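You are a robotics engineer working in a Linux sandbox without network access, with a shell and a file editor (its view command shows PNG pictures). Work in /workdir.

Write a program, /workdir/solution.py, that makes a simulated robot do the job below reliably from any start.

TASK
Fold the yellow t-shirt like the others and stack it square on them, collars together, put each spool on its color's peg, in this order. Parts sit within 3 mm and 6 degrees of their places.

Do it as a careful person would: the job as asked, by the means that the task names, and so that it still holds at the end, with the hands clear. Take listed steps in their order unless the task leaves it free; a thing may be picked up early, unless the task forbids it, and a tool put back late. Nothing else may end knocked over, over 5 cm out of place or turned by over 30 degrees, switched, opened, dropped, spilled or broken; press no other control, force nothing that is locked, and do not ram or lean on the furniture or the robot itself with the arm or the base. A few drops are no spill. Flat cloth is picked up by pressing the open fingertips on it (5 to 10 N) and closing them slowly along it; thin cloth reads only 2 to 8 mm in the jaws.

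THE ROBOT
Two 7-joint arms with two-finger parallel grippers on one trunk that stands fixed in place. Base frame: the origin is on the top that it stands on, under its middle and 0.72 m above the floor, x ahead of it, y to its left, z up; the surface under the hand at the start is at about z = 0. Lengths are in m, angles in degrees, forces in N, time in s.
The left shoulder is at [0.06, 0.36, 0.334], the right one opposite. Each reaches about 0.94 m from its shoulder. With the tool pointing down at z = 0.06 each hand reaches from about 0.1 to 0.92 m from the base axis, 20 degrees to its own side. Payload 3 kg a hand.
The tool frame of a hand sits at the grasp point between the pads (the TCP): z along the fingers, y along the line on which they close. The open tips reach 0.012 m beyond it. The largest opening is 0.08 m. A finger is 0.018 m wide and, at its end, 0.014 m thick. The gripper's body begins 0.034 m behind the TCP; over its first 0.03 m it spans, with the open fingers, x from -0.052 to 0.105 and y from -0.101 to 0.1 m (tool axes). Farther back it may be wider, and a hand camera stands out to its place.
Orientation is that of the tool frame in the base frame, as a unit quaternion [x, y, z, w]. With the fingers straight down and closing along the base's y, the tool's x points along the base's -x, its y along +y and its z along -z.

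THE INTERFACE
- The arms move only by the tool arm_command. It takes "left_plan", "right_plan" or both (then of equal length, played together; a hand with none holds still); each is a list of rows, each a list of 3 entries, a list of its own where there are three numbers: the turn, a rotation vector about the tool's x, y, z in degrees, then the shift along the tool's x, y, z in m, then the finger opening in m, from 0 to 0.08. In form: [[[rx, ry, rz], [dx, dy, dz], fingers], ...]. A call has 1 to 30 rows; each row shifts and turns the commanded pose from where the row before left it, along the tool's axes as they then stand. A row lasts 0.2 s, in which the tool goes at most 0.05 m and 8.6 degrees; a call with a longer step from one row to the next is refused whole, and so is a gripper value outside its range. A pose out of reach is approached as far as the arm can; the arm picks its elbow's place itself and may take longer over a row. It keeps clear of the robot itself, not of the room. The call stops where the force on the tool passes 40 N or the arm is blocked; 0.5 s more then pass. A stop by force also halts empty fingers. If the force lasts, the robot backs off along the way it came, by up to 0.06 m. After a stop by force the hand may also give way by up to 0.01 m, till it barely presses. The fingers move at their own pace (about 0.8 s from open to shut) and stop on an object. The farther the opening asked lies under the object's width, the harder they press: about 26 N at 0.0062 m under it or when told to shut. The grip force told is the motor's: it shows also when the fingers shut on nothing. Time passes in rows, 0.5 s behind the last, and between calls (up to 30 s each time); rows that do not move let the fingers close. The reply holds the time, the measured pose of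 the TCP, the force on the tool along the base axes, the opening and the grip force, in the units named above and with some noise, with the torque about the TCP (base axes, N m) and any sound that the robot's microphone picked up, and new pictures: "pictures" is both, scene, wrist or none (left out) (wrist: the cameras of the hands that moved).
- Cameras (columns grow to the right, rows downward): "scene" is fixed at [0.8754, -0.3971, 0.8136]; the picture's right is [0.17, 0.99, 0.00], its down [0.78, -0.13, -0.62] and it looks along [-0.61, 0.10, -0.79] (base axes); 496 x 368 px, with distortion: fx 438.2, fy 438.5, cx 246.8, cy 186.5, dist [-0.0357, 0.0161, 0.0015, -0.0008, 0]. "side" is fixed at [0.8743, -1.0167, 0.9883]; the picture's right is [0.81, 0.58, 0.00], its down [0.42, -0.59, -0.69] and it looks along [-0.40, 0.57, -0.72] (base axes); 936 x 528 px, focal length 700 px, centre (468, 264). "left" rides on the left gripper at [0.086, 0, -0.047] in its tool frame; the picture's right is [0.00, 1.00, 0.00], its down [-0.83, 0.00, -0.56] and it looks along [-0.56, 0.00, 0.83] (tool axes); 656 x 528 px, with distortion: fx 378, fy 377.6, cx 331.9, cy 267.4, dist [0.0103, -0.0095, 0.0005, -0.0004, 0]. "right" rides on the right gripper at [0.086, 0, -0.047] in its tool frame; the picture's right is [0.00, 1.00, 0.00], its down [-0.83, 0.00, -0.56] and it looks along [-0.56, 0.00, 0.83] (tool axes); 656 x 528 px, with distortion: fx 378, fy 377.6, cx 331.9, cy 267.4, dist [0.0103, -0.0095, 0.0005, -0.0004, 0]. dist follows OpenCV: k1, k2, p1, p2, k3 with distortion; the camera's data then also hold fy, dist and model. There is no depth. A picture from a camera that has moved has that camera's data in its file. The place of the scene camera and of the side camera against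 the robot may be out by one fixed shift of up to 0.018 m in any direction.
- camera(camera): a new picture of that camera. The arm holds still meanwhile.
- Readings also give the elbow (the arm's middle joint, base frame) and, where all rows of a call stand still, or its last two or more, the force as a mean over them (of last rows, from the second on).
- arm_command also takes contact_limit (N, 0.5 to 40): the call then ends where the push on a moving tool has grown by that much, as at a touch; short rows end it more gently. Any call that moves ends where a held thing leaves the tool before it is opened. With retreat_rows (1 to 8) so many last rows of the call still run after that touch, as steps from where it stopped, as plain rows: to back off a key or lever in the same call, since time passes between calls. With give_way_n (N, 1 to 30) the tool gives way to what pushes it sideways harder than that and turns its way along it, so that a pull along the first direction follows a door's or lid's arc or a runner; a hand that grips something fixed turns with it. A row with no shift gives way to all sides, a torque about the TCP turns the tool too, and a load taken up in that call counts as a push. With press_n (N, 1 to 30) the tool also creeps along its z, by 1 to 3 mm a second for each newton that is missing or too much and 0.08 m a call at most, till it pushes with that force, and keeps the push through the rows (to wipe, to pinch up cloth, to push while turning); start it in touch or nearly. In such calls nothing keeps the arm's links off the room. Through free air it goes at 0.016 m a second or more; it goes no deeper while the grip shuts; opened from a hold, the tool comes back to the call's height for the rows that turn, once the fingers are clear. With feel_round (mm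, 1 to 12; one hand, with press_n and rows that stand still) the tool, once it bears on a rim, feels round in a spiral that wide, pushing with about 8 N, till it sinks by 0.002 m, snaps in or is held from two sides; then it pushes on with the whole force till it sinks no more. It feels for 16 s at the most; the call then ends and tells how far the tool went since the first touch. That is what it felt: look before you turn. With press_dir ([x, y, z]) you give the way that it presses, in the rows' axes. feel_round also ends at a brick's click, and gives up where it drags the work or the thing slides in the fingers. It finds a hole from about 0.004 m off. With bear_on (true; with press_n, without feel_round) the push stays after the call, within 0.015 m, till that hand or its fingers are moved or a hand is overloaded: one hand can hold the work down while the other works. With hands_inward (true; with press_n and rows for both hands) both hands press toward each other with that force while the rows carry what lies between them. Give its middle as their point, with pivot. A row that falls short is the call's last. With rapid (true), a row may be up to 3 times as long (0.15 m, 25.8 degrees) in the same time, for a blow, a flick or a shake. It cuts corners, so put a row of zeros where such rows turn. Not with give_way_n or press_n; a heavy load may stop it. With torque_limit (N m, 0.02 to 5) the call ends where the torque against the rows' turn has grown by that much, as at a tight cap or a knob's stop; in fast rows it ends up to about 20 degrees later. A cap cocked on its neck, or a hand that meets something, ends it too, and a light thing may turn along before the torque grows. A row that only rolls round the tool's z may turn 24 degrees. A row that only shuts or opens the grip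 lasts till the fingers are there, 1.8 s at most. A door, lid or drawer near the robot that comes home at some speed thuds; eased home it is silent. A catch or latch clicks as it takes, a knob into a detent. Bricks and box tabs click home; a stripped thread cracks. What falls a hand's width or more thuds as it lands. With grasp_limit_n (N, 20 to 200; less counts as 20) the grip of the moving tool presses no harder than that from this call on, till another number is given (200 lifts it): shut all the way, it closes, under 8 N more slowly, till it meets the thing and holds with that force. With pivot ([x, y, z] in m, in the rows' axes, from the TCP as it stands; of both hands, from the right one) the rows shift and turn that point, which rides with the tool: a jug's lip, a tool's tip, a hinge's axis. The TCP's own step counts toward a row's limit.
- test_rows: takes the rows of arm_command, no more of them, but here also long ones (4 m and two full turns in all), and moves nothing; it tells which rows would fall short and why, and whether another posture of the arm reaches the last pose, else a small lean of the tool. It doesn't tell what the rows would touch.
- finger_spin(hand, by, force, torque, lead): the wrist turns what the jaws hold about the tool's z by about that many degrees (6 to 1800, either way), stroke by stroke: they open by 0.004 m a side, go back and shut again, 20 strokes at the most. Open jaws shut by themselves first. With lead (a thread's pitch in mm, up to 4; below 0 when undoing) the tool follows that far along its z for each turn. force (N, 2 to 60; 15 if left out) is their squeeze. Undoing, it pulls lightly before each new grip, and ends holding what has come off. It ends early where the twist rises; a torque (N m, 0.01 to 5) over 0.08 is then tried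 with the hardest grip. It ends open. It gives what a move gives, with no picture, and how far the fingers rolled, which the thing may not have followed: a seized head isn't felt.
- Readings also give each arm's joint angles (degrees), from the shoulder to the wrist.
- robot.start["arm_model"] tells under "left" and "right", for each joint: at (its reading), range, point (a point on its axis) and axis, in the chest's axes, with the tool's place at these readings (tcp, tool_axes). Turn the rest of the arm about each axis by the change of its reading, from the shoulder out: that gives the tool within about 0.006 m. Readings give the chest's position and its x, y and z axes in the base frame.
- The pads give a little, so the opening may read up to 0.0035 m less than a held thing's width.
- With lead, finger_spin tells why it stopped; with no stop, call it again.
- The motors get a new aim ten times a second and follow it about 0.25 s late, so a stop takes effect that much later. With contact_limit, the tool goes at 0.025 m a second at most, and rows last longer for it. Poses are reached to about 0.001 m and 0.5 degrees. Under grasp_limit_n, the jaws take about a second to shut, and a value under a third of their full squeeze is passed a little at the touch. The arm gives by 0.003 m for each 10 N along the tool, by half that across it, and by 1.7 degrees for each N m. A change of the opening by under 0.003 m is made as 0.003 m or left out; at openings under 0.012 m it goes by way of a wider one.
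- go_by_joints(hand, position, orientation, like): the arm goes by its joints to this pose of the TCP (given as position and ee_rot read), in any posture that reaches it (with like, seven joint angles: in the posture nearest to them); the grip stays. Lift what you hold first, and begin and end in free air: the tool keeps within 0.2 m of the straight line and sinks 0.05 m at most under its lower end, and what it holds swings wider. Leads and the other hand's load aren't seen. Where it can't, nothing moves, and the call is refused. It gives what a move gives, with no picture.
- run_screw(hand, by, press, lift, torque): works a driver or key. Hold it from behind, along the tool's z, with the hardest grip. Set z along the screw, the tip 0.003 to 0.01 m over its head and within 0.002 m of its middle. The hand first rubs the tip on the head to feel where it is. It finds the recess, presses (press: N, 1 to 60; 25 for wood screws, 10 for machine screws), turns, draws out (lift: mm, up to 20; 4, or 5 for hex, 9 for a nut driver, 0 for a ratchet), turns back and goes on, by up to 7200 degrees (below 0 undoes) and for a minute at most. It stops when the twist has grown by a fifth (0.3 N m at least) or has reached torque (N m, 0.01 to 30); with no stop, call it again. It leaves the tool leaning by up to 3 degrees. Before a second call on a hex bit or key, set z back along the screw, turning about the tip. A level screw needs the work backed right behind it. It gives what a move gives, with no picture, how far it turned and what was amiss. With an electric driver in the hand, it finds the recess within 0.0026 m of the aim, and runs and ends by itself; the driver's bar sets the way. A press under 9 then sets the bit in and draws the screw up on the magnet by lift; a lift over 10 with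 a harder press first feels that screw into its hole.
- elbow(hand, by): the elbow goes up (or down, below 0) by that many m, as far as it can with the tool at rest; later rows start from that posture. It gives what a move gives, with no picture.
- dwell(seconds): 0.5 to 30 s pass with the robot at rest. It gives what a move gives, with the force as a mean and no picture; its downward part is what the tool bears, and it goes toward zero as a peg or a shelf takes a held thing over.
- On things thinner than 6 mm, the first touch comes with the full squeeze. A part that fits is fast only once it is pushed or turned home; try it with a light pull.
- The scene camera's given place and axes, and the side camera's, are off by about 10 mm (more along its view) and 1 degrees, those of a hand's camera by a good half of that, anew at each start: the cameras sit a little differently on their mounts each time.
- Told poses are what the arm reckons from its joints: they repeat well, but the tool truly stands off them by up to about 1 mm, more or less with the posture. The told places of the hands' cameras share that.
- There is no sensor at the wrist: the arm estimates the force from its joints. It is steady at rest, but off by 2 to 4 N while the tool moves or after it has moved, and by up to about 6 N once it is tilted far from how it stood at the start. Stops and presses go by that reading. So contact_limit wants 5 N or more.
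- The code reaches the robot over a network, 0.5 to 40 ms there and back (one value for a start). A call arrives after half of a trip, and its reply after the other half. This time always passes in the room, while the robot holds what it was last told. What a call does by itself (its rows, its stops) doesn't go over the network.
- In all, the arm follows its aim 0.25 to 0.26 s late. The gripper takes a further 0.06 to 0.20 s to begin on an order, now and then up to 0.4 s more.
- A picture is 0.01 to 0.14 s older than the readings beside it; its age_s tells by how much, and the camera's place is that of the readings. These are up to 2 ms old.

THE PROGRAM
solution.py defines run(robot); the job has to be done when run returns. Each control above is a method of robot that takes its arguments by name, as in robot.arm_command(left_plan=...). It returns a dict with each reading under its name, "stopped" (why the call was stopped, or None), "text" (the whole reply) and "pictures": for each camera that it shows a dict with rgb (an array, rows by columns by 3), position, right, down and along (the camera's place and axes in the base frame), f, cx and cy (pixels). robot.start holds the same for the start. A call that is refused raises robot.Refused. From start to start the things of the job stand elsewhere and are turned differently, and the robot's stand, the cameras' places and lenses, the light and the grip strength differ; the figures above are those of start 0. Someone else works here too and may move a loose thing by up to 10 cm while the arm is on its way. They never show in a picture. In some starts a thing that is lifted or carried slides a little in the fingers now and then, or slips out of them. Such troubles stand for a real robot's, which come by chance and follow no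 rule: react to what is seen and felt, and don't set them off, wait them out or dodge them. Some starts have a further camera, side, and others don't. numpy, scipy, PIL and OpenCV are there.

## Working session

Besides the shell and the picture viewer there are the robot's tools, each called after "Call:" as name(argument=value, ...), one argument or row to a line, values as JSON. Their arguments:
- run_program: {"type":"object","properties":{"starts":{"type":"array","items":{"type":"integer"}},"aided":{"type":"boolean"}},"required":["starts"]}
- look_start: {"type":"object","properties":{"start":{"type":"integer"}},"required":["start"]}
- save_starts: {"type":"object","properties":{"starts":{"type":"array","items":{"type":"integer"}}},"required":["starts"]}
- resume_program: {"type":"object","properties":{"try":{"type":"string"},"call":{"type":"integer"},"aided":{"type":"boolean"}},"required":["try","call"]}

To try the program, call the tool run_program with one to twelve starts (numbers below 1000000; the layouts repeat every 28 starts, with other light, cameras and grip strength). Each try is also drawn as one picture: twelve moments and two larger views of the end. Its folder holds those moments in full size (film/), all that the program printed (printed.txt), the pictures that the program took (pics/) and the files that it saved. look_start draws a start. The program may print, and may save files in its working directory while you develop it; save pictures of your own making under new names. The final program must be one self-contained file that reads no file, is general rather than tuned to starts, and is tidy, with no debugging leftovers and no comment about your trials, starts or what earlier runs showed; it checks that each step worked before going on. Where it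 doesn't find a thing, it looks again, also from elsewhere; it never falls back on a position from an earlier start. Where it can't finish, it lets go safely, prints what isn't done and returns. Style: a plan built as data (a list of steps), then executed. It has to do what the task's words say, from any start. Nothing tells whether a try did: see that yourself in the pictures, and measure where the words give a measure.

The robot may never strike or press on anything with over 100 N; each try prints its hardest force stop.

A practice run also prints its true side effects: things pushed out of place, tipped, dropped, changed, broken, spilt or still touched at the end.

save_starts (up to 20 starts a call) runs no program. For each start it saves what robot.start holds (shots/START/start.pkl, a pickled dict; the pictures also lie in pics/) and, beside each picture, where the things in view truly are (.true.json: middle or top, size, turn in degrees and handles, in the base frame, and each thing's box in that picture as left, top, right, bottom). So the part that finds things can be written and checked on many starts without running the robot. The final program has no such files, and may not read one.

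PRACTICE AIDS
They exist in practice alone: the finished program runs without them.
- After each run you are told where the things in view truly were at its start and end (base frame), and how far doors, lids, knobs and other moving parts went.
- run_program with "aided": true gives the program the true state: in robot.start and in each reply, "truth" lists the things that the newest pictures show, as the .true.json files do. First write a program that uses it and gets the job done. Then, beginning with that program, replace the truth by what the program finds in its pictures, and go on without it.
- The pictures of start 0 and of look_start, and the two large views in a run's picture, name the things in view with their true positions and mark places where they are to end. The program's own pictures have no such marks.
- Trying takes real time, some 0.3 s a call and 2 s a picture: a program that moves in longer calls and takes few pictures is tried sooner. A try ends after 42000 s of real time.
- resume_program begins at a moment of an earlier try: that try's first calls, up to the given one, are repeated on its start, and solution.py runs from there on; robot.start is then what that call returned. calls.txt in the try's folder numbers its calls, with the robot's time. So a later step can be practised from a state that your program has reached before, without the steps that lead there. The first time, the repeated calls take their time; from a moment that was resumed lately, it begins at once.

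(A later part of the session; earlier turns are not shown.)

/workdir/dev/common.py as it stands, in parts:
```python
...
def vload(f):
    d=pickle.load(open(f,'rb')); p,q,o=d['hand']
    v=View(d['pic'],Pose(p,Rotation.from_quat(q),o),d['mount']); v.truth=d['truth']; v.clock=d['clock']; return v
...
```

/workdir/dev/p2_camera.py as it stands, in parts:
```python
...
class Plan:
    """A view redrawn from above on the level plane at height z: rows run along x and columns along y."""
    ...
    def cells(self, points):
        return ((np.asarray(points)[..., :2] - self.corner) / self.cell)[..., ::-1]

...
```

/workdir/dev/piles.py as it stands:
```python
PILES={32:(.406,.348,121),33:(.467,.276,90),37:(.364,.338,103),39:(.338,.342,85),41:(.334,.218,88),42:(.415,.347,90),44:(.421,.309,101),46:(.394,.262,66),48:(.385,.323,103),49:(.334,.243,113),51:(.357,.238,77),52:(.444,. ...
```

```bash
cd /workdir; cat dev/p6_parts.py
```

```text
# ---------------------------------------------------------------- finding spools and pegs

SPOOL_RADIUS, SPOOL_HEIGHT = 0.0155, 0.044
DISC_RADIUS, BOARD_HEIGHT, PEG_HEIGHT = 0.021, 0.021, 0.057     # each peg stands on a disc of its colour
BOARD_MARGIN = 0.028                                            # from the outer pegs to the board's edge
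WOOD_TINT = np.array([0.25, -0.45])                             # of a spool's flanges, against white
SPOKES = np.array([heading(angle) for angle in range(0, 360, 4)])


def ring(centre, radii):
    return centre + SPOKES[:, None] * np.reshape(radii, (-1, 1))


def fit_circle(view, centre, radius):
    """The centre of the level circle of about that radius near a point, and the share of its rim that shows."""
    for slack in (0.004, 0.0015):
        radii = np.arange(radius - slack, radius + slack, 0.0001)
        rgb, seen = view.sample(ring(centre, radii))
        contrast = np.linalg.norm(gaussian_filter1d(rgb.astype(float), 3, axis=1, order=1), axis=2)
        usable = seen.all(axis=1) & (contrast.max(axis=1) > 0.8)
        if usable.sum() < 20:
            return centre, 0.0
        rim = SPOKES[usable, :2] * radii[contrast.argmax(axis=1)][usable, None]
        limits = np.array([0.01, 0.01, 0.0008])         # of the shift, and of the growth that blur gives a bright disc
        fit = least_squares(lambda change: np.linalg.norm(rim - change[:2], axis=1) - radius - change[2], np.zeros(3),
                            bounds=(-limits, limits), loss="cauchy", f_scale=slack / 6, x_scale=0.001)
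        centre = centre + at_height(fit.x, 0)
    return centre, (np.abs(fit.fun) < 0.0006).sum() / len(SPOKES)


def peaks(plan, score, least, apart):
    """The places where the score is over least and the best within apart."""
    best = cv2.dilate(score, disc(round(apart / plan.cell)))
    found = []
    for point in plan.points(np.argwhere((score == best) & (score > least))[:, ::-1]):
        if all(distance(point, other) > apart for other in found):
            found.append(point)
    return found


def local_mean(values, region):
    return cv2.filter2D(values.astype(np.float32), -1, (region / region.sum()).astype(np.float32))


def ring_mean(plan, values, inner, outer):
    reach = math.ceil(outer / plan.cell)
    radii = np.hypot(*np.mgrid[-reach:reach + 1, -reach:reach + 1]) * plan.cell
    return local_mean(values, (radii >= inner) & (radii <= outer))


def is_wood(hsv):
    return (hsv[..., 0] >= 7) & (hsv[..., 0] <= 27) & (hsv[..., 1] > 55) & (hsv[..., 2] > 70)


def spool_tops(view, centre, floor, size=(0.6, 1.0)):
    """The tops of the spools that stand at that height: light wooden discs with a dark hole."""
    plan = Plan(view, centre, size, floor + SPOOL_HEIGHT)
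    bright = plan.hsv[..., 2]
    hole = 1 - ring_mean(plan, bright, 0, 0.002) / (ring_mean(plan, bright, 0.007, 0.012) + 1)
    wooden = ring_mean(plan, is_wood(plan.hsv) & plan.seen, 0.007, 0.012)
    tops = []
    for point in peaks(plan, hole * (wooden > 0.8) * plan.seen, 0.3, 0.015):
        top, share = fit_circle(view, point, SPOOL_RADIUS)
        sharp = hole[plan.index(point)] > 0.9 - np.linalg.norm(point - view.position)     # distance blurs the hole
        if sharp and share > 0.45 and distance(top, point) < 0.0025:
            tops.append(top)
    return tops


def seen_at(view, points, z):
    """Where the lines of sight to points cross the level plane at height z."""
    return points + (view.position - points) * ((z - points[..., 2:]) / (view.position[2] - points[..., 2:]))


def tint(colour):
    """A colour's leaning to red and to blue, whatever its brightness."""
    levels = np.log(np.asarray(colour, np.float32) + 4)
    return levels[..., [0, 2]] - levels[..., [1]]


@dataclass(eq=False)
class Spool:
    """A loose spool; if it lies on its side, angle is the heading of its axis."""
    middle: np.ndarray
    angle: float = None

    @property
    def top(self):
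        return self.middle + (SPOOL_HEIGHT / 2 if self.angle is None else SPOOL_RADIUS) * UP

    def thread(self, view, spools):
        """The colours of its thread, where no spool's top hides it."""
        if self.angle is None:
            toward = at_height(view.position - self.middle, 0)
            facing = SPOKES[SPOKES @ toward > 0.75 * np.linalg.norm(toward)]
            points = self.middle + 0.9 * SPOOL_RADIUS * facing[:, None] + np.linspace(-0.013, 0.011, 25)[:, None] * UP
        else:
            s, t = np.mgrid[-10:11, -5:6][..., None] * 0.001
            points = Frame(self.middle, self.angle).point(s, t, self.top[2] - 0.003)
        rgb, seen = view.sample(points)
        for top, depth in itertools.product([spool.top for spool in spools if spool.angle is None], (0, 0.006)):
            seen &= np.linalg.norm((seen_at(view, points, top[2] - depth) - top)[..., :2], axis=-1) > SPOOL_RADIUS + 0.0005
        return rgb[seen]


def lying_spools(view, centre, floor, size, white, standing):
    """The spools that lie on their side at that height: two wooden flanges with no wood between or beside them."""
    plan = Plan(view, centre, size, floor + 1.4 * SPOOL_RADIUS, cell=0.0015)
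    wood = np.clip((0.36 - np.linalg.norm(tint(plan.rgb) - tint(white) - WOOD_TINT, axis=2)) / 0.15, 0, 1)
    wood = (wood * np.clip(plan.hsv[..., 2] / white.max() * 7 - 2.2, 0, 1) * plan.seen).astype(np.float32)
    for top in standing:
        ends = plan.cells(seen_at(view, np.array([top, top - SPOOL_HEIGHT * UP]), plan.z))
        cv2.line(wood, *ends.round().astype(int).tolist(), 0, round(2.4 * SPOOL_RADIUS / plan.cell))
    grid, angles, scores = np.moveaxis(np.mgrid[-20:21, -20:21], 0, -1) * plan.cell, range(-90, 90, 6), []
    for angle in angles:
        s, t = np.moveaxis(Frame(np.zeros(2), angle).local(grid), -1, 0)
        flanges = [(np.abs(s - end) < 0.0018) & (np.abs(t) < 0.0145) for end in (-0.02, 0.02)]
        bare = (np.abs(s) < 0.014) & (np.abs(t) < 0.02) | (np.abs(s) < 0.022) & (np.abs(np.abs(t) - 0.02) < 0.002)
        scores.append(np.minimum(*(local_mean(wood, flange) for flange in flanges)) - 1.5 * local_mean(wood, bare))
    best = np.argmax(scores, axis=0)
    return [Spool(at_height(point, floor + SPOOL_RADIUS), angles[best[plan.index(point)]])
            for point in peaks(plan, np.max(scores, axis=0), 0.35, 0.028)]


@dataclass(eq=False)
class Peg:
    foot: np.ndarray
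    colour: np.ndarray
    filled: bool = False

    def name(self, white):
        hue, saturation, _ = cv2.cvtColor(np.float32([[self.colour / white]]), cv2.COLOR_RGB2HSV)[0, 0]
        hues = {"red": 0, "orange": 30, "yellow": 56, "green": 130, "blue": 216, "purple": 280}
        return "white" if saturation < 0.2 else min(hues, key=lambda name: abs((hue - hues[name] + 180) % 360 - 180))


def find_pegs(view, centre):
    """The pegs' feet and colours: bright discs on a dark board."""
    plan = Plan(view, centre, (0.6, 0.6), BOARD_HEIGHT)
    bright = plan.hsv[..., 2]
    step = 1 - ring_mean(plan, bright, DISC_RADIUS + 0.001, DISC_RADIUS + 0.004) / (
        ring_mean(plan, bright, DISC_RADIUS - 0.004, DISC_RADIUS - 0.001) + 1)
    fits = [fit_circle(view, point, DISC_RADIUS) for point in peaks(plan, step * plan.seen, 0.2, DISC_RADIUS)]
    return [Peg(foot, np.median(view.sample(ring(foot, [0.012, 0.015, 0.018]))[0], axis=(0, 1)))
            for foot, share in fits if share > 0.6]


def palest(pegs):
    return min((peg.colour for peg in pegs), key=lambda colour: np.linalg.norm(tint(colour)))


def match_colours(threads, pegs):
    """The index of the thread that belongs to each empty peg; thread is paler than paint, the more so seen aslant."""
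    white, empty = tint(palest(pegs)), [peg for peg in pegs if not peg.filled]
    strengths = np.linspace(0.3, 1.0, 15)[:, None]
    unlike = np.array([[np.linalg.norm(tint(thread) - white - strengths * (tint(peg.colour) - white), axis=1).min()
                        for thread in threads] for peg in empty]).reshape(len(empty), len(threads))
    return {empty[row]: column for row, column in zip(*linear_sum_assignment(unlike ** 2)) if unlike[row, column] < 0.45}
```

```bash
cd /workdir; cat dev/p7_spools.py dev/p8_run.py
```

```text
# ---------------------------------------------------------------- spools

RIGHT_SHOULDER = np.array([0.06, -0.36, 0.334])
SPOOL_PITCH = 30.0          # leaning the fingers back lets the right hand reach the pegs close to its shoulder
SPOOL_OPENING = 0.044
GRIP_DEPTH = 0.007          # the TCP's depth under a standing spool's top
SAFE_HEIGHT = 0.085         # of the TCP: below it the hand goes down only by feel
CARRY_HEIGHT = 0.113        # of the TCP: a carried spool's foot then clears the spools on the pegs
TIPPING_PITCHES = (-24.0, 62.0)     # a lying spool that is taken at the first stands on its foot at the second


def box(*spans):
    """Points throughout a box, close enough together that no spool fits between them."""
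    return np.array(list(itertools.product(*(np.linspace(a, b, math.ceil((b - a) / 0.012) + 1) for a, b in spans))))


HAND_SHAPE = np.vstack([box((-0.024, 0.024), (-0.1, 0.1), (-0.1, -0.034)),          # the body, in the tool frame
                        box((-0.052, -0.03), (-0.021, 0.021), (-0.09, -0.045)),     # the box on its back
                        box((0.065, 0.105), (-0.022, 0.022), (-0.07, -0.034)),      # the camera
                        box((-0.045, 0.045), (-0.09, 0.045), (-0.15, -0.105))])     # the wrist


def bearing(point):
    """The heading of a point from the right shoulder."""
    return math.degrees(math.atan2(point[1] - RIGHT_SHOULDER[1], point[0] - RIGHT_SHOULDER[0]))


def board_middle(job):
    return np.mean([peg.foot for peg in job.pegs], axis=0)


def off_board(job, points):
    """How far points lie outside the board, which reaches a margin beyond its outer pegs."""
    centre, size, angle = cv2.minAreaRect(np.float32([peg.foot[:2] for peg in job.pegs]))
    return (np.abs(Frame(np.array(centre), angle).local(points)) - np.divide(size, 2)).max(axis=-1) - BOARD_MARGIN


def floor_at(job, point):
    """The height of what lies under a point: the board or the table."""
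    return BOARD_HEIGHT if off_board(job, point) < 0.004 else 0.0


def free_spot(job):
    """A clear place on the table for a spool, where the shirt lay."""
    spots = [at_height(job.middle + [x, y, 0], 0) for x in (0.05, 0.12) for y in (-0.04, 0.04, 0.12)]
    return max(spots, key=lambda spot: min([0.16] + [distance(spot, spool.middle) for spool in job.spools.values()]))


def measure_pegs(job):
    """Find the pegs; look from one place after another till there is one for each spool in view."""
    def overview(view):
        pegs = find_pegs(view, beside)
        if not pegs:
            raise NotSeen("no peg is in view")
        return pegs, len(spool_tops(view, beside, 0.0))

    rig, beside = job.rig, job.middle + [-0.05, -0.38, 0]
    rig.move({"left": [REST["left"]]})
    pegs, spools = rig.search("right", lookouts(beside, 0.4), overview)
    centre = np.mean([peg.foot for peg in pegs], axis=0)
    for pose in lookouts(centre, 0.27):
        rig.attempt({"right": [pose]})
        pegs = max(find_pegs(rig.look("right"), centre), pegs, key=len)
        if len(pegs) >= spools:
            break
    job.pegs = sorted(pegs, key=lambda peg: peg.foot[0])


def follow_board(job, view):
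    """The board is loose: move the pegs to where the view shows it now. Returns the empty pegs that it shows."""
    found, shown = find_pegs(view, board_middle(job)), {}
    for peg in job.pegs:
        unlike = [np.linalg.norm(tint(other.colour) - tint(peg.colour)) for other in found]
        if not peg.filled and min(unlike, default=1) < 0.35:
            shown[peg] = found[np.argmin(unlike)].foot
    if shown:
        was, now = np.array([peg.foot for peg in shown]), np.array(list(shown.values()))
        a, b = ((points - points.mean(axis=0)) @ [1, 1j, 0] for points in (was, now))
        turn = Rotation.from_rotvec(np.angle(np.vdot(a, b)) * UP)
        for peg in job.pegs:
            peg.foot = shown.get(peg, now.mean(axis=0) + turn.apply(peg.foot - was.mean(axis=0)))
    return shown


def standing_tops(job, view, centre, size=(0.6, 1.0)):
    """The tops of all upright spools in a view: on the table, on the board and on the pegs."""
    return [top for floor in (0.0, BOARD_HEIGHT) for top in spool_tops(view, centre, floor, size) if floor_at(job, top) == floor]


def loose_spools(job, view, centre, size=(0.6, 1.0), lying=False):
    """The spools in a view that stand off the pegs, or those that lie."""
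    tops = standing_tops(job, view, centre, size)
    if not lying:
        return [Spool(top - SPOOL_HEIGHT / 2 * UP) for top in tops if all(distance(top, peg.foot) > 0.012 for peg in job.pegs)]
    tops += [peg.foot + SPOOL_HEIGHT * UP for peg in job.pegs if peg.filled]
    return [spool for floor in (0.0, BOARD_HEIGHT) for spool in lying_spools(view, centre, floor, size, palest(job.pegs), tops)
            if floor_at(job, spool.middle) == floor]


def confirmed(sightings):
    """The spools that were sighted more than once in the same place."""
    spools = []
    for first, second in itertools.combinations(sightings, 2):
        if (distance(first.middle, second.middle) < (0.005 if first.angle is None else 0.012)
                and all(distance(first.middle, spool.middle) > 0.025 for spool in spools)):
            spools.append(first)
    return spools


def review_board(job):
    """Find the board again, and see which pegs bear a spool."""
    def find(view):
        shown = follow_board(job, view)
        tops = spool_tops(view, board_middle(job), BOARD_HEIGHT)
        if not shown and not tops:
            raise NotSeen("the board is not in view")
        for peg in job.pegs:
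            peg.filled |= peg not in shown and any(distance(top, peg.foot) < 0.008 for top in tops)

    job.rig.move({"left": [REST["left"]]})
    job.rig.search("right", lookouts(board_middle(job) + [0.02, 0, 0], 0.33), find)


def survey(job):
    """Find the loose spools, and tell by their thread which peg each belongs to."""
    review_board(job)
    rig, area = job.rig, at_height(board_middle(job), 0.02) + [0.17, 0, 0]
    wanted, centre = sum(not peg.filled for peg in job.pegs), area + [-0.11, 0.2, 0]
    poses = [overlooking(area + [0.02, 0, 0], 0.46)]
    poses += [aimed_at(area + [0.01, 0, 0], 0.38, down(0, 28, roll)) for roll in (30, -30)]
    poses += [overlooking(area + [x, y, 0], 0.38) for x, y in
              ((-0.1, -0.08), (-0.14, 0.08), (0, 0.26), (-0.16, 0.32), (-0.14, 0.46), (0, 0.5))]
    views, upright, lying = [], [], []
    job.spools = {}
    for pose in poses:
        if len(job.spools) == wanted:
            break
        rig.attempt({"right": [pose]})
        views.append(rig.look("right"))
        upright += loose_spools(job, views[-1], centre)
        if len(views) >= 3:
            spools = confirmed(upright)
            if len(spools) < wanted:
                lying += [loose_spools(job, view, centre, lying=True) for view in views[len(lying):]]
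                spools += confirmed(sum(lying, []))
            threads = {spool: np.concatenate([spool.thread(view, spools) for view in views]) for spool in spools}
            spools = [spool for spool in spools if len(threads[spool]) > 100]
            matches = match_colours([np.median(threads[spool], axis=0) for spool in spools], job.pegs)
            job.spools = {peg: spools[index] for peg, index in matches.items()}


def clearance(job, pose, spools):
    """How near the hand at that pose comes to the table, the board, a peg or one of the spools."""
    fingers = [(x, side * (pose.opening / 2 + y), z) for x in (-0.009, 0, 0.009) for side in (-1, 1)
               for y, z in ((0, TIP), (0.007, TIP), (0.014, TIP), (0, -0.006), (0.015, -0.006), (0.026, -0.025))]
    points = pose.position + pose.rotation.apply(np.vstack([fingers, HAND_SHAPE]))
    posts = [(peg.foot + SPOOL_HEIGHT * UP, SPOOL_RADIUS) if peg.filled else (at_height(peg.foot, PEG_HEIGHT), 0.004)
             for peg in job.pegs]
    posts += [(spool.top + along * heading(spool.angle or 0), SPOOL_RADIUS) for spool in spools
              for along in ([0] if spool.angle is None else [-0.012, 0.012])]
    gaps = [np.maximum(np.linalg.norm((points - top)[:, :2], axis=1) - radius, points[:, 2] - top[2]) for top, radius in posts]
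    return np.min(gaps + [points[:, 2], np.maximum(off_board(job, points), points[:, 2] - BOARD_HEIGHT)])


def alike(first, second):
    return (np.linalg.norm(first.position - second.position) < 0.008
            and (first.rotation.inv() * second.rotation).magnitude() < math.radians(17))


def best_pose(job, poses, enough):
    """Of the poses that the hand can come down to, the first with enough room round it, else the roomiest."""
    poses = [pose for pose in poses if not any(alike(pose, missed) for missed in job.missed_grips)]
    room = [min(clearance(job, pose, job.spools.values()), enough) for pose in poses]
    for index in np.argsort(np.negative(room), kind="stable")[:40]:
        if room[index] > 0 and job.rig.can_follow({"right": [lifted(poses[index], 0.13), poses[index]]}):
            return poses[index]
    raise Blocked("the hand has no room there, or cannot reach it")


def upright_grips(position):
    """The poses that hold a standing spool at a position, the least turned first."""
    yaws = sorted(range(-100, 101, 10), key=lambda yaw: abs(yaw + 21))
    return [Pose(position, down(yaw, SPOOL_PITCH), SPOOL_OPENING) for yaw in yaws if abs(yaw - bearing(position)) < 100]


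def check_grip(rig):
    if rig.pose("right").opening < 0.02:
        raise StepFailed("the spool is not in the fingers")


def grasp(job, grip, spool):
    """Come down on a spool, grip it and lift it; returns where its middle is in the tool frame."""
    rig = job.rig
    trouble = (rig.attempt({"right": [lifted(grip, SAFE_HEIGHT)]})
               or rig.attempt({"right": [grip]}, contact_limit=10))
    if trouble:
        job.missed_grips.append(grip)
        raise StepFailed(trouble)
    rig.move({"right": [Pose(opening=grip.opening - 0.01), Pose(opening=0.0), Pose()]})
    check_grip(rig)
    hand = rig.pose("right")
    rig.move({"right": [Pose(at_height(hand.position, CARRY_HEIGHT))]}, step=0.03)
    return hand.rotation.inv().apply(spool.middle - hand.position) * [1, 0, 1]


def carry_to(rig, point, rotations):
    """Carry the held spool over a point, keeping well out from the shoulder, and turn it through the rotations."""
    here, height = rig.pose("right").position, CARRY_HEIGHT + 0.01
    outward = max(0.0, 0.35 - distance(here, RIGHT_SHOULDER)) * heading(bearing(here))
    path = [Pose(at_height(here, height)), Pose(at_height(here + outward, height))]
    rig.move({"right": path + [Pose(at_height(point, height), rotation) for rotation in rotations]}, step=0.03)
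    check_grip(rig)


def set_down(rig, z):
    """Lower the held spool till it touches, the TCP to z at most; let it go and draw the hand back."""
    rig.attempt({"right": [Pose(at_height(rig.pose("right").position, z))]}, contact_limit=7)
    hand = rig.pose("right")
    back = hand.position - 0.03 * hand.rotation.apply([0, 0, 1])
    rig.move({"right": [Pose(opening=hand.opening + 0.014), Pose(), Pose(), Pose(), Pose(back), Pose(back + 0.1 * UP),
                        Pose(rotation=down(0, SPOOL_PITCH))]}, step=0.03)


def lying_grips(spool):
    """The poses that take a lying spool: those that can tip it up, and others, across it or by its ends."""
    def turned(turns):
        facing = bearing(spool.middle)
        offsets = [(spool.angle + turn - facing + 180) % 360 - 180 for turn in turns]
        return [facing + offset for offset in sorted(offsets, key=abs) if abs(offset) < 105]

    place, rolls = spool.middle + 0.006 * UP, (0, 12, -12, 22, -22)
    tipping = [Pose(place - 0.009 * heading(yaw), down(yaw, TIPPING_PITCHES[0], roll), SPOOL_OPENING)
               for roll in rolls[:3] for yaw in turned((0, 180))]
    across = [Pose(place + along * heading(yaw), down(yaw, pitch, roll), 0.04) for along in (0, 0.012, -0.012, 0.018, -0.018)
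              for roll in rolls for pitch in (0, 20, -20, 35) for yaw in turned((0, 180))]
    ends = [Pose(place + along * heading(yaw), down(yaw, pitch), 0.054) for along in (0, 0.005, -0.005)
            for pitch in (0, 20, -20, 35) for yaw in turned((90, -90))]
    return tipping, across + ends


def move_lying_spool(job, peg):
    """Take a lying spool to a free spot; stand it up there if there was room for a grip that allows it."""
    def nearest(view):
        near = loose_spools(job, view, rough.middle, (0.1, 0.1), lying=True)
        if not near:
            raise NotSeen("the lying spool is no longer where it was")
        return min(near, key=lambda spool: distance(spool.middle, rough.middle))

    rig, rough = job.rig, job.spools.pop(peg)
    views = lookouts(rough.middle, 0.25)
    rig.unwind("right", views[0])
    spool = rig.search("right", views, nearest)
    tipping, others = lying_grips(spool)
    grip, spot = best_pose(job, tipping + others, 0.003), free_spot(job)
    rig.move({"right": [lifted(grip, 0.13)]})
    hold = grasp(job, grip, spool)
    if any(grip is pose for pose in tipping):
        moved = Spool(at_height(spot, SPOOL_HEIGHT / 2))
        rotations = [down(bearing(spot), pitch) for pitch in (0, TIPPING_PITCHES[1])]
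    else:
        turn = bearing(spot) - bearing(spool.middle)
        moved = Spool(at_height(spot, SPOOL_RADIUS), spool.angle + turn)
        rotations = [Rotation.from_rotvec(turn * UP, degrees=True) * grip.rotation]
    goal = moved.middle - rotations[-1].apply(hold)
    carry_to(rig, goal, rotations)
    set_down(rig, goal[2] - 0.003)
    job.spools[peg] = moved


def pick_spool(job, peg):
    """Grip the peg's standing spool and lift it; returns where its middle is in the tool frame."""
    rig, expected = job.rig, job.spools.pop(peg)
    grip = best_pose(job, upright_grips(expected.top - GRIP_DEPTH * UP), 0.008)
    rig.move({"right": [lifted(grip, 0.13), lifted(grip, SAFE_HEIGHT)]})
    seen = loose_spools(job, rig.look("right"), expected.middle, (0.2, 0.2))
    seen.sort(key=lambda spool: distance(spool.middle, expected.middle))
    if not seen or distance(seen[0].middle, expected.middle) > 0.018:
        raise NotSeen("the spool no longer stands where it did")
    grip.position = seen[0].top - GRIP_DEPTH * UP
    if clearance(job, grip, seen[1:]) < 0:
        raise StepFailed("another spool has come in the way")
    return grasp(job, grip, seen[0])


def seat_spool(job, peg, hold):
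    """Bring the held spool over its peg from the board's front, lower it home and let go."""
    rig = job.rig
    seat = replace(best_pose(job, upright_grips(peg.foot + (SPOOL_HEIGHT - GRIP_DEPTH) * UP), 0.008), opening=None)
    front = np.array([max(other.foot[0] for other in job.pegs) + 0.07, peg.foot[1], CARRY_HEIGHT])
    aside = at_height(peg.foot - 0.03 * seat.rotation.apply([1, 0, 0]), CARRY_HEIGHT)
    rig.move({"right": [Pose(front, seat.rotation), Pose(aside)]}, step=0.025)
    if peg not in follow_board(job, rig.look("right")) or distance(peg.foot, seat.position) > 0.02:
        raise NotSeen("the peg is no longer where it was")
    check_grip(rig)
    seat.position = peg.foot + SPOOL_HEIGHT / 2 * UP - seat.rotation.apply(hold)
    rig.move({"right": [raised(seat, 0.055), raised(seat, 0.046)]}, step=0.02)
    rig.attempt({"right": [raised(seat, 0.003)]}, contact_limit=6)
    for width in (2, 5):
        if rig.pose("right").position[2] > seat.position[2] + 0.02:
            rig.attempt({"right": [Pose()] * 10}, press_n=8, feel_round=width, press_dir=seat.rotation.inv().apply(-UP).tolist())
    if rig.pose("right").position[2] > seat.position[2] + 0.02:
        raise StepFailed("the spool does not go on the peg")
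    rig.move({"right": [Pose(opening=0.04), Pose(), rig.shifted("right", 0.06 * UP)]}, step=0.03)
    if not any(distance(top, peg.foot) < 0.012 for top in spool_tops(rig.look("right"), peg.foot, BOARD_HEIGHT, (0.06, 0.06))):
        raise StepFailed("the spool does not sit on the peg")
    peg.filled = True


def put_on_peg(job, peg):
    if peg not in job.spools:
        survey(job)
    if peg.filled:
        return
    if peg not in job.spools:
        raise Blocked("the spool is nowhere to be seen")
    for _ in range(2):
        if job.spools[peg].angle is not None:
            move_lying_spool(job, peg)
    if job.spools[peg].angle is not None:
        raise StepFailed("the spool could not be stood up")
    seat_spool(job, peg, pick_spool(job, peg))


def put_spool_away(job):
    """After a failure: set a spool that is still held down on the table, and forget where the spools were."""
    rig, spot, hand = job.rig, free_spot(job), job.rig.pose("right")
    job.spools = {}
    if rig.asked["right"] < 0.02 < hand.opening:
        turn = Rotation.from_rotvec((bearing(spot) - bearing(hand.position)) * UP, degrees=True)
        rig.attempt({"right": [Pose(at_height(hand.position, 0.18))]})
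        rig.unwind("right", Pose(at_height(spot, 0.18), turn * hand.rotation))
        set_down(rig, SPOOL_RADIUS)
    rest_hands(job)


# ---------------------------------------------------------------- the plan

@dataclass
class Step:
    """One step of the plan. Its action checks its own result; after a failure, recover makes ready for another attempt."""
    name: str
    action: Callable
    recover: Callable
    attempts: int = 2
    arguments: tuple = ()


LOOKING = [
    Step("find the yellow shirt", locate_shirt, rest_hands),
    Step("calibrate the right camera", learn_mount, rest_hands, arguments=("right",)),
    Step("find the pegs", measure_pegs, rest_hands),
    Step("calibrate the left camera", learn_mount, rest_hands, arguments=("left",)),
    Step("measure the pile", measure_pile, rest_hands),
    Step("measure the shirt", measure_shirt, rest_hands),
]
FOLDING = [
    Step("fold the shirt's left side in", fold_side_in, lay_cloth_down, attempts=3),
    Step("fold the shirt's right side in", fold_other_side_in, lay_cloth_down),
    Step("lay the shirt folded on the pile", stack, lay_cloth_down),
    Step("have the shirt square on the pile", check_stack, rest_hands, attempts=1),
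]
LEAVING = [Step("take the hands away", rest_hands, rest_hands)]


def spool_steps(job):
    return [Step(f"put the {peg.name(palest(job.pegs))} spool on its peg", put_on_peg, put_spool_away,
                 attempts=6, arguments=(peg,)) for peg in job.pegs]


def perform(job, step):
    """Try a step till it works; returns whether it did."""
    troubles = (StepFailed, job.rig.robot.Refused)
    for attempt in range(1, step.attempts + 1):
        try:
            step.action(job, *step.arguments)
            return True
        except troubles as trouble:
            blocked = isinstance(trouble, Blocked)
            print(f"{step.name}, attempt {attempt}: {trouble}")
        try:
            step.recover(job)
        except troubles as trouble:
            print(f"{step.name}, recovery: {trouble}")
        if blocked:
            break
    return False


def execute(job, steps):
    """Perform steps that build on each other; returns those that are left undone."""
    return list(itertools.dropwhile(lambda step: perform(job, step), steps))


def run(robot):
    job = Job(Rig(robot))
    undone = execute(job, LOOKING + FOLDING)
    postponed = [step for step in spool_steps(job) if not perform(job, step)]
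    undone += [step for step in postponed + LEAVING if not perform(job, step)]
    for step in undone:
        print("Not done:", step.name)
    if not job.pegs:
        print("Not done: put the spools on their pegs")
```

```bash
cd /workdir; cat dev/dbg2.py dev/common.py dev/t_pk2.py; ls runs/021_start37 | head -30; wc runs/021_start37/log.txt; cat runs/021_start37/printed.txt | tail -20
```

```text
import pickle
_look, _attempt, _n, _perform, _survey = Rig.look, Rig.attempt, [0], perform, survey
def _log(*a):
    with open("log.txt", "a") as f: print(*a, file=f)
def look(self, hand):
    v = _look(self, hand)
    pickle.dump(dict(pic=v.picture, hand=(v.hand.position, v.hand.rotation.as_quat(), v.hand.opening), mount=self.mounts[hand], clock=self.reply["clock"], truth=self.reply.get("truth")), open("v%03d%s.pkl" % (_n[0], hand[0]), "wb"))
    _n[0] += 1
    return v
def attempt(self, paths, step=0.045, **options):
    why = _attempt(self, paths, step, **options)
    _log("t=%.1f v%d %s %s | " % (self.reply["clock"], _n[0], options, why and why[:90]) + " ".join("%s %s F=%s gap=%.4f g=%.0f" % (h[0], self.pose(h).position.round(4), np.round(self.reply[h + "_ft_force"], 1), self.pose(h).opening, self.reply[h + "_grip_force"]) for h in paths))
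    if why and "changed by as much" not in why: _log(self.reply["text"])
    return why
def perform(job, step):
    _log("#STEP", step.name); ok = _perform(job, step)
    if "pile" in step.name: _log("#PILE", job.pile)
    return ok
def survey(job):
    _survey(job); _log("#SURVEY", [(p.name(palest(job.pegs)), s.middle.round(3).tolist(), s.angle) for p, s in job.spools.items()], sum(not p.filled for p in job.pegs))
Rig.look, Rig.attempt = look, attempt
import pickle,glob,time,sys,os
for f in sorted(glob.glob('/workdir/dev/p[0-9]_*.py')): exec(open(f).read())
from vis0 import sheet
M=pickle.load(open('/workdir/dev/mounts.pkl','rb'))
S7=[0,2,3,4,9,11,13,18,22,25]
def raw(s,n,run='007'): return pickle.load(open(f'/workdir/runs/{run}_start{s}/{n}.pkl','rb'))
def view(s,n,h,run='007'):
    d=raw(s,n,run); l=d['last']
    return View(d['pic'],Pose(np.array(l[h+'_position']),Rotation.from_quat(l[h+'_ee_rot']),l[h+'_finger_gap']),M.get((s,h),np.zeros(6)))
def tr(s,n,key,run='007'): return [t for t in raw(s,n,run)['truth'] if key in t['name']]
def vload(f):
    d=pickle.load(open(f,'rb')); p,q,o=d['hand']
    v=View(d['pic'],Pose(p,Rotation.from_quat(q),o),d['mount']); v.truth=d['truth']; v.clock=d['clock']; return v
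def vs(run,s): return [vload(f) for f in sorted(glob.glob(f'/workdir/runs/{run}_start{s}/v*.pkl'))]
def named(v,key): return [t for t in v.truth if key in t['name']]
def heights(V,centre,size,zs,cell=0.001):
    sc=[]
    for z in zs:
        P=[Plan(v,centre,size,z,cell) for v in V]; W=[weave(p)*p.seen for p in P]
        n=0;t=0
        for i,j in itertools.combinations(range(len(V)),2):
            B=lambda x: cv2.GaussianBlur(x.astype(np.float32),(0,0),5)
            t=t+B(W[i]*W[j])/np.sqrt(B(W[i]**2)*B(W[j]**2)+1e-9)
        sc.append(t)
    return np.array(zs)[np.argmax(sc,0)]
def paint(h,lo,hi): return cv2.applyColorMap(np.clip((h-lo)/(hi-lo)*255,0,255).astype(np.uint8),cv2.COLORMAP_TURBO)[...,::-1]
# t_pk2.py RUN [starts]: strip before, packet after (unaided runs; pile from the layout's saved truth)
from common import *
import re
sys.path.insert(0,'/workdir')
import json
from piles import PILES
def pile_of(s,L):
    if s in PILES: x,y,a=PILES[s]; return Frame(np.array([x,y,0]),a-90)
    m=re.search(r'#PILE.*?array\(\[([^\]]*)\]\), angle=(?:np.float64\()?([-\d.]+)',L); return Frame(np.array(eval(m.group(1))),float(m.group(2)))
run=sys.argv[1]; S=list(map(int,sys.argv[2:])) or sorted(int(d.split('start')[1]) for d in glob.glob(f'/workdir/runs/{run}_start*')); ims=[]
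for s in S:
    d=f'/workdir/runs/{run}_start{s}'; V=[vload(f) for f in sorted(glob.glob(d+'/v*l.pkl'))]
    f=pile_of(s,open(d+'/log.txt').read()); k=max(i for i,v in enumerate(V) if v.position[2]>.48); st=V[k]; v=V[k+1]
    ss,tt=np.mgrid[-150:160:1,-140:140:1]*.001
    im=v.sample(f.point(ss[...,None],tt[...,None],0.058))[0].copy()
    P=lambda s_,t_:(int((t_+.14)/.001),int((s_+.15)/.001))
    cv2.rectangle(im,P(-.1145,-.0945),P(.1145,.0945),(255,0,0),1); cv2.putText(im,str(s),(5,20),0,.7,(255,255,255),2)
    o=yellow_outline(v,f.origin,.058,(.5,.5)); lo,hi=o.bounds(f)
    c=yellow_outline(st,np.array([.365,-.05,0])).centre
    sp=Plan(st,[.365,c[1]],(.496,.224),.004,.0016).rgb
    ims.append(np.hstack([sp,im]))
    L=open(d+'/log.txt').read(); st_log=L[L.index('#STEP lay'):L.index('#STEP have')] if '#STEP have' in L else ''
    gaps=re.findall(r'gap=(0\.00\d+)',st_log)
    print(s,'s %.3f %.3f t %.3f %.3f'%(lo[0]+.1145,hi[0]-.1145,lo[1]+.0945,hi[1]-.0945),'w',[round(float(np.ptp(o.across(f,x))),3) for x in(-.06,0,.08)],[g[4:] for g in gaps])
while len(ims)%4: ims.append(0*ims[0])
cv2.imwrite('../pics/a.png',np.vstack([np.hstack(ims[i:i+4]) for i in range(0,len(ims),4)])[...,::-1])
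calls.txt
film
film.png
log.txt
pics
printed.txt
solution.py
v000l.pkl
v001r.pkl
v002r.pkl
v003r.pkl
v004r.pkl
v005r.pkl
v006r.pkl
v007l.pkl
v008l.pkl
v009l.pkl
v010l.pkl
v011l.pkl
v012l.pkl
v013l.pkl
v014l.pkl
v015l.pkl
v016l.pkl
v017l.pkl
v018r.pkl
v019l.pkl
v020l.pkl
v021r.pkl
v022r.pkl
  255  3555 21492 runs/021_start37/log.txt
put the white spool on its peg, attempt 1: stopped in row 9 (right hand): the held thing left the tool; the commanded pose is now the measured one
put the white spool on its peg, attempt 2: stopped in row 2 (right hand): the force on the tool passed its limit at 173 N (the readings are from after the stop); the commanded pose is now the measured one
```

```bash
cd /workdir; grep -n "STEP put the white" runs/021_start37/log.txt; awk '/#STEP put the white/{f=1} f' runs/021_start37/log.txt | head -90 | cut -c1-260
```

```text
121:#STEP put the white spool on its peg
#STEP put the white spool on its peg
t=223.3 v31 {} None | r [ 0.4061 -0.5891  0.0862] F=[-1.4  0.   1.3] gap=0.0429 g=0
t=225.1 v32 {} None | r [ 0.4053 -0.5891  0.0852] F=[-2.4  0.3  1.1] gap=0.0429 g=0
t=227.6 v32 {'contact_limit': 10} None | r [ 0.4049 -0.5889  0.0373] F=[-1.9  0.6  1.5] gap=0.0429 g=0
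t=228.9 v32 {} None | r [ 0.4049 -0.5889  0.0373] F=[-2.   0.6  1.6] gap=0.0310 g=40
t=230.0 v32 {} None | r [ 0.4045 -0.5882  0.1132] F=[-1.6  1.3  0.6] gap=0.0310 g=40
t=232.2 v32 {} stopped in row 9 (right hand): the held thing left the tool; the commanded pose is now the | r [ 0.3842 -0.3858  0.112 ] F=[-2.   0.4  1.5] gap=0.0000 g=31
clock: 232.2
left_position: [0.4501, 0.3803, 0.3195]
left_ee_rot: [0.002, 0.985, 0.001, -0.174]
left_ft_force: [-1.2, 0.3, -2.2]
left_ft_torque: [0.15, -0.17, -0.08]
left_finger_gap: 0.08
left_grip_force: 0.0
left_joint angles: [8.3, -14.2, -10.1, 133.3, -3.1, 80.8, -0.3]
left_elbow: [0.0629, 0.3742, 0.66]
right_position: [0.3842, -0.3858, 0.112]
right_ee_rot: [0.328, 0.909, 0.083, -0.244]
right_ft_force: [-2.0, 0.4, 1.5]
right_ft_torque: [0.25, -0.13, -0.06]
right_finger_gap: 0.0
right_grip_force: 31.1
right_joint angles: [-19.8, 3.1, 9.2, 151.5, 16.4, 53.4, 16.1]
right_elbow: [0.1572, -0.381, 0.6449]
right joints allow a turn about the tool's z of: [100.0, -220.0]
chest position: [-0.0, 0.0001, 0.334]
chest axes: [[1.0, -0.0001, 0.0], [0.0001, 1.0, 0.0], [0.0, 0.0, 1.0]]
stops so far: 1, the hardest at 49 N
stopped in row 9 (right hand): the held thing left the tool; the commanded pose is now the measured one
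t=233.2 v32 {} None | l [0.4501 0.3804 0.3194] F=[-1.   0.6 -2.5] gap=0.0800 g=0 r [ 0.3843 -0.3854  0.1997] F=[-2.9  1.2 -0.2] gap=0.0000 g=31
t=235.8 v32 {} None | r [ 0.4695 -0.4997  0.3001] F=[-1.8  0.6  0.6] gap=0.0800 g=0
t=237.3 v32 {} None | l [0.4502 0.3795 0.3204] F=[-1.4  0.7 -2.3] gap=0.0800 g=0
t=238.0 v32 {} None | l [0.4497 0.3804 0.3206] F=[-1.9  0.6 -2.1] gap=0.0800 g=0
t=239.3 v32 {} None | r [ 0.357  -0.4375  0.2509] F=[-1.3 -0.2  0.7] gap=0.0800 g=0
t=242.3 v33 {} None | r [ 0.5279 -0.4374  0.3809] F=[-2.2  1.   1.1] gap=0.0800 g=0
t=245.1 v34 {} None | r [ 0.4732 -0.5862  0.2774] F=[-2.2  2.2  1.8] gap=0.0800 g=0
t=248.6 v35 {} None | r [ 0.4741 -0.2891  0.2781] F=[-1.7  0.1 -0.3] gap=0.0800 g=0
#SURVEY [('white', [0.377, -0.447, 0.016], 60), ('blue', [0.431, -0.379, 0.022], None), ('orange', [0.428, -0.436, 0.022], None), ('purple', [0.551, -0.336, 0.022], None)] 4
t=258.9 v36 {} None | r [ 0.4352 -0.4463  0.171 ] F=[-1.7  0.3  1.1] gap=0.0800 g=0
t=263.6 v37 {} None | r [ 0.3766 -0.4462  0.1298] F=[-1.4  1.2  0.2] gap=0.0400 g=0
t=264.4 v37 {} None | r [ 0.3769 -0.4461  0.0852] F=[-1.9  2.2  0.5] gap=0.0400 g=0
t=267.5 v37 {'contact_limit': 10} stopped in row 2 (right hand): the force on the tool passed its limit at 173 N (the readin | r [ 0.3758 -0.4452  0.0292] F=[-1.1  1.7  0.7] gap=0.0400 g=0
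clock: 267.5
left_position: [0.4496, 0.3799, 0.3205]
left_ee_rot: [-0.001, 0.985, -0.003, -0.173]
left_ft_force: [-1.3, 1.7, -1.1]
left_ft_torque: [0.08, -0.23, -0.01]
left_finger_gap: 0.08
left_grip_force: 0.1
left_joint angles: [8.2, -14.3, -10.2, 133.3, -2.6, 80.8, -0.2]
left_elbow: [0.063, 0.374, 0.6601]
right_position: [0.3758, -0.4452, 0.0292]
right_ee_rot: [0.853, 0.494, 0.147, -0.087]
right_ft_force: [-1.1, 1.7, 0.7]
right_ft_torque: [-0.17, 0.07, 0.03]
right_finger_gap: 0.04
right_grip_force: 0.0
right_joint angles: [-15.7, 14.3, 3.3, 157.7, 83.4, 18.1, 25.2]
right_elbow: [0.2131, -0.398, 0.62]
right joints allow a turn about the tool's z of: [90.0, -230.0]
chest position: [-0.0, 0.0001, 0.334]
chest axes: [[1.0, 0.0, 0.0001], [0.0, 1.0, -0.0001], [-0.0001, 0.0001, 1.0]]
stops so far: 2, the hardest at 173 N
stopped in row 2 (right hand): the force on the tool passed its limit at 173 N (the readings are from after the stop); the commanded pose is now the measured one
t=268.9 v37 {} None | l [0.4497 0.3798 0.3201] F=[-1.4  1.3 -0.2] gap=0.0800 g=0 r [ 0.3752 -0.4452  0.2002] F=[-1.4  1.   0.1] gap=0.0400 g=0
t=272.9 v37 {} None | r [ 0.4702 -0.5     0.3002] F=[-1.6  1.3  0.2] gap=0.0800 g=0
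t=274.3 v37 {} None | l [0.4497 0.3801 0.3202] F=[-1.   0.7 -0.1] gap=0.0800 g=0
t=275.0 v37 {} None | l [0.4506 0.3804 0.3204] F=[-0.7  1.2  0. ] gap=0.0800 g=0
t=276.3 v37 {} None | r [ 0.3567 -0.4384  0.2504] F=[-1.7  0.3  1. ] gap=0.0800 g=0
t=279.3 v38 {} None | r [ 0.528  -0.4372  0.3803] F=[-1.6  0.9 -0.1] gap=0.0800 g=0
t=282.3 v39 {} None | r [ 0.4733 -0.586   0.2772] F=[-2.8  1.9  0.4] gap=0.0800 g=0
t=285.8 v40 {} None | r [ 0.4745 -0.2895  0.2769] F=[-1.   0.6  0.1] gap=0.0800 g=0
#SURVEY [('white', [0.377, -0.447, 0.016], 60), ('blue', [0.431, -0.379, 0.022], None), ('orange', [0.428, -0.436, 0.022], None), ('purple', [0.551, -0.336, 0.022], None)] 4
t=296.6 v41 {} None | r [ 0.4352 -0.4467  0.1714] F=[-1.9  1.3  0.2] gap=0.0800 g=0
t=299.4 v42 {} None | r [ 0.3703 -0.4441  0.1306] F=[-1.   0.8  1.8] gap=0.0541 g=0
t=300.3 v42 {} None | r [ 0.371  -0.4433  0.0846] F=[-0.4  0.4  1. ] gap=0.0541 g=0
t=303.3 v42 {'contact_limit': 10} None | r [ 0.3695 -0.4433  0.0204] F=[-0.7 -0.3  1.2] gap=0.0541 g=0
t=304.8 v42 {} None | r [ 0.3697 -0.4434  0.0207] F=[-0.2 -0.1  1.1] gap=0.0442 g=40
t=306.1 v42 {} None | r [ 0.3688 -0.4433  0.1139] F=[-0.3  1.4  0.5] gap=0.0442 g=40
t=309.6 v42 {} None | r [ 0.4111 -0.0978  0.1239] F=[-1.7 -0.5 -0.1] gap=0.0442 g=40
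t=314.7 v42 {'contact_limit': 7} stopped in row 3 (right hand): the force on the tool changed by as much as was asked; the  | r [ 0.4111 -0.0976  0.0207] F=[-0.6  0.   0.8] gap=0.0442 g=40
t=318.4 v42 {} None | r [ 0.4106 -0.0972  0.1503] F=[-2.7  0.9  1.2] gap=0.0579 g=0
t=321.1 v42 {} None | r [ 0.4716 -0.0951  0.1712] F=[-1.3  0.4  0.5] gap=0.0800 g=0
t=326.6 v43 {} None | r [ 0.4118 -0.1061  0.1296] F=[-0.1  1.1  1.4] gap=0.0429 g=0
t=327.3 v43 {} None | r [ 0.4115 -0.1059  0.0852] F=[-0.6  0.3  1.6] gap=0.0429 g=0
t=330.3 v43 {'contact_limit': 10} None | r [ 0.4122 -0.1068  0.0214] F=[-1.4  1.6  1.2] gap=0.0429 g=0
t=331.9 v43 {} None | r [ 0.4122 -0.1068  0.0213] F=[-1.1  1.8  1.3] gap=0.0275 g=40
t=333.2 v43 {} None | r [ 0.4112 -0.1074  0.1129] F=[-0.6  1.1  1.1] gap=0.0275 g=40
t=337.9 v43 {} None | r [ 0.4188 -0.0916  0.1234] F=[-1.4  1.5 -1. ] gap=0.0275 g=40
t=342.5 v43 {'contact_limit': 7} stopped in row 3 (right hand): the force on the tool changed by as much as was asked; the  | r [ 0.4185 -0.0912  0.0309] F=[-2.   0.5  0.2] gap=0.0275 g=40
```

```bash
cd /workdir; cat runs/021_start52/printed.txt; grep -n -B8 -A14 "passed its limit" runs/021_start52/log.txt | cut -c1-240 | head -70
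```

```text
29-t=63.1 v15 {} None | r [ 0.4707 -0.4996  0.2998] F=[-1.  -1.  -1.2] gap=0.0800 g=0
30-t=63.9 v15 {} None | l [ 0.4212 -0.0537  0.4513] F=[0.4 0.  0. ] gap=0.0800 g=0
31-t=69.8 v16 {} None | l [0.2727 0.1879 0.0892] F=[ 0.   0.4 -0.7] gap=0.0413 g=0 r [0.5646 0.1047 0.087 ] F=[-1.7  2.9  0.1] gap=0.0419 g=0
32-t=70.9 v16 {} None | l [0.2727 0.1887 0.0187] F=[ 0.6 -1.   0.5] gap=0.0413 g=0 r [0.5636 0.1055 0.0195] F=[-0.4  2.2  0.3] gap=0.0419 g=0
33-t=72.4 v16 {'press_n': 7.0} None | l [0.2726 0.1888 0.0154] F=[0.7 1.3 4.1] gap=0.0413 g=0 r [0.5647 0.1061 0.0144] F=[-1.1  0.6  6.1] gap=0.0422 g=0
34-t=73.9 v16 {'press_n': 7.0} None | l [0.2728 0.1887 0.0154] F=[-0.5 -1.1  3.8] gap=0.0413 g=0 r [0.5652 0.1065 0.0144] F=[-0.1  0.8  7.7] gap=0.0422 g=0
35-t=75.4 v16 {'press_n': 7.0} None | l [0.2724 0.1888 0.0153] F=[0.6 0.8 4.2] gap=0.0413 g=0 r [0.5652 0.1065 0.0144] F=[-0.3  0.6  7.6] gap=0.0422 g=1
36-t=76.9 v16 {'press_n': 7.0} None | l [0.2724 0.1887 0.0158] F=[ 0.9 -0.1  0.8] gap=0.0413 g=0 r [0.5652 0.1064 0.0144] F=[1.3 0.  7.4] gap=0.0422 g=0
37:t=78.7 v16 {'press_n': 7.0} stopped in row 5 (left hand): the force on the tool passed its limit at 57 N (the readings | l [0.2729 0.1753 0.0162] F=[0.5 1.1 0.6] gap=0.0115 g=0 r [0.5643 0.094  0.0151] F=[ 0.3  1.  -0.2] gap=0.0118 g=0
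38-clock: 78.7
39-left_position: [0.2729, 0.1753, 0.0162]
40-left_ee_rot: [0.001, 0.994, -0.003, -0.105]
41-left_ft_force: [0.5, 1.1, 0.6]
42-left_ft_torque: [-0.07, 0.17, 0.05]
43-left_finger_gap: 0.0115
44-left_grip_force: 0.1
45-left_joint angles: [28.7, 14.5, 14.0, 166.1, 29.9, 9.8, 12.5]
46-left_elbow: [0.1882, 0.2669, 0.62]
47-right_position: [0.5643, 0.094, 0.0151]
48-right_ee_rot: [-0.004, 1.0, -0.001, 0.0]
49-right_ft_force: [0.3, 1.0, -0.2]
50-right_ft_torque: [-0.05, -0.07, 0.1]
51-right_finger_gap: 0.0118
52-right_grip_force: 0.2
53-right_joint angles: [23.1, 52.1, 21.3, 92.6, -26.3, 40.4, 56.8]
54-right_elbow: [0.321, -0.216, 0.4671]
55-left joints allow a turn about the tool's z of: [290.0, -120.0]
56-right joints allow a turn about the tool's z of: [100.0, -280.0]
57-chest position: [-0.0, 0.0, 0.3338]
58-chest axes: [[1.0, 0.0, 0.0001], [0.0, 1.0, 0.0], [-0.0001, 0.0, 1.0]]
59-stops so far: 1, the hardest at 57 N
60:stopped in row 5 (left hand): the force on the tool passed its limit at 57 N (the readings are from after the stop); the commanded pose is now the measured one
61-t=84.8 v16 {} None | l [0.2728 0.1755 0.0188] F=[ 0.3  1.4 -0.1] gap=0.0026 g=4 r [0.5647 0.0934 0.0181] F=[ 0.   0.8 -1.6] gap=0.0048 g=9
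62-t=87.3 v16 {} None | l [0.2724 0.016  0.1631] F=[ 0.6  1.4 -0.3] gap=0.0026 g=4 r [0.567  0.0209 0.0802] F=[-1.3  2.1  0. ] gap=0.0048 g=9
63-t=89.7 v16 {} None | l [ 0.2726 -0.1331  0.0519] F=[1.4 0.1 0.2] gap=0.0026 g=3 r [ 0.5678 -0.0486  0.0509] F=[-1.5  0.8 -2.3] gap=0.0045 g=9
64-t=91.9 v16 {} None | l [ 0.2731 -0.1676  0.1317] F=[ 1.5  0.5 -1.1] gap=0.0304 g=0 r [ 0.5681 -0.0832  0.1303] F=[0.2 0.6 0.2] gap=0.0294 g=0
65-t=94.7 v16 {} None | r [ 0.4712 -0.5011  0.2981] F=[ 0.5  2.  -0.1] gap=0.0794 g=0
66-t=97.0 v16 {} None | l [ 0.4229 -0.0528  0.4506] F=[ 1.2  0.3 -1.6] gap=0.0800 g=0
67-#STEP fold the shirt's right side in
68-t=102.0 v17 {} None | l [0.21   0.0132 0.0888] F=[-1.2  2.3 -1.7] gap=0.0419 g=0 r [0.5563 0.0166 0.0886] F=[0.8 1.7 1.2] gap=0.0416 g=0
69-t=103.7 v17 {} None | l [0.2102 0.0145 0.0183] F=[ 0.3  0.9 -1. ] gap=0.0419 g=1 r [0.5542 0.018  0.0196] F=[ 1.5 -1.6 -1.8] gap=0.0416 g=0
70-t=105.2 v17 {'press_n': 7.0} None | l [0.2102 0.0134 0.0158] F=[0.6 2.1 6.5] gap=0.0419 g=0 r [0.5548 0.0178 0.0154] F=[-0.1  0.6  5.9] gap=0.0416 g=0
71-t=107.2 v17 {'press_n': 7.0} None | l [ 0.2098 -0.001   0.0168] F=[1.8 3.2 5.9] gap=0.0128 g=0 r [0.5548 0.0042 0.0161] F=[0.9 4.1 8.4] gap=0.0106 g=1
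72-t=113.3 v17 {} None | l [ 0.2099 -0.001   0.0173] F=[1.5 0.4 1.7] gap=0.0051 g=27 r [0.5541 0.0031 0.0168] F=[0.7 2.9 4.5] gap=0.0045 g=8
73-t=116.2 v17 {} None | l [0.2101 0.0838 0.1563] F=[ 1.6  1.6 -0.7] gap=0.0051 g=27 r [0.5553 0.0852 0.1605] F=[ 0.5  1.7 -1.4] gap=0.0042 g=8
74-t=120.8 v19 {} None | l [ 0.2092 -0.0504  0.0513] F=[ 1.3  0.7 -0.7] gap=0.0048 g=27 r [ 0.5571 -0.0618  0.0517] F=[-2.   2.2 -0.5] gap=0.0042 g=8
```

```bash
cd /workdir/dev; sed -n '/263\./,/269\./p' ../runs/021_start37/calls.txt | cut -c1-400 | head; cat > t_a1.py <<'E'
from common import *
d='/workdir/runs/021_start37/'
V=[vload(d+n) for n in('v036r.pkl','v041r.pkl')]
ims=[]
for v in V:
    ims.append(v.rgb)
P=[Plan(v,[.37,-.445],(.264,.328),.021,.0005) for v in V]
pos=np.array([0.3758,-0.4452,0.0292]);R=Rotation.from_quat([0.853,0.494,0.147,-0.087])
print(R.as_matrix().round(2))
out=[]
for p in P:
    im=p.rgb.copy()
    for side in(-1,1):
        c=[(x,side*(.02+y),.012) for x,y in((-.009,0),(.009,0),(.009,.014),(-.009,.014))]
        w=pos+R.apply(c); print(w.round(4).tolist())
        cv2.polylines(im,[p.cells(w).round().astype(np.int32)],True,(255,0,0),1)
    out.append(im)
cv2.imwrite('../pics/a.png',np.vstack([np.hstack(ims),np.hstack(out)])[...,::-1])
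E
python t_a1.py
```

```text
184 263.6 s arm_command
185 264.4 s arm_command
186 267.5 s arm_command
187 268.9 s arm_command
188 271.6 s go_by_joints
189 272.9 s arm_command
190 273.6 s go_by_joints
191 274.3 s arm_command
192 275.0 s arm_command
193 276.3 s arm_command
[[ 0.47  0.87  0.16]
 [ 0.82 -0.5   0.29]
 [ 0.34 -0.   -0.94]]
[[0.3562, -0.4391, 0.0149], [0.3646, -0.4244, 0.021], [0.3525, -0.4174, 0.021], [0.3441, -0.4321, 0.015]]
[[0.3909, -0.459, 0.0148], [0.3994, -0.4443, 0.0209], [0.4115, -0.4512, 0.0208], [0.4031, -0.4659, 0.0148]]
[[0.3562, -0.4391, 0.0149], [0.3646, -0.4244, 0.021], [0.3525, -0.4174, 0.021], [0.3441, -0.4321, 0.015]]
[[0.3909, -0.459, 0.0148], [0.3994, -0.4443, 0.0209], [0.4115, -0.4512, 0.0208], [0.4031, -0.4659, 0.0148]]
```

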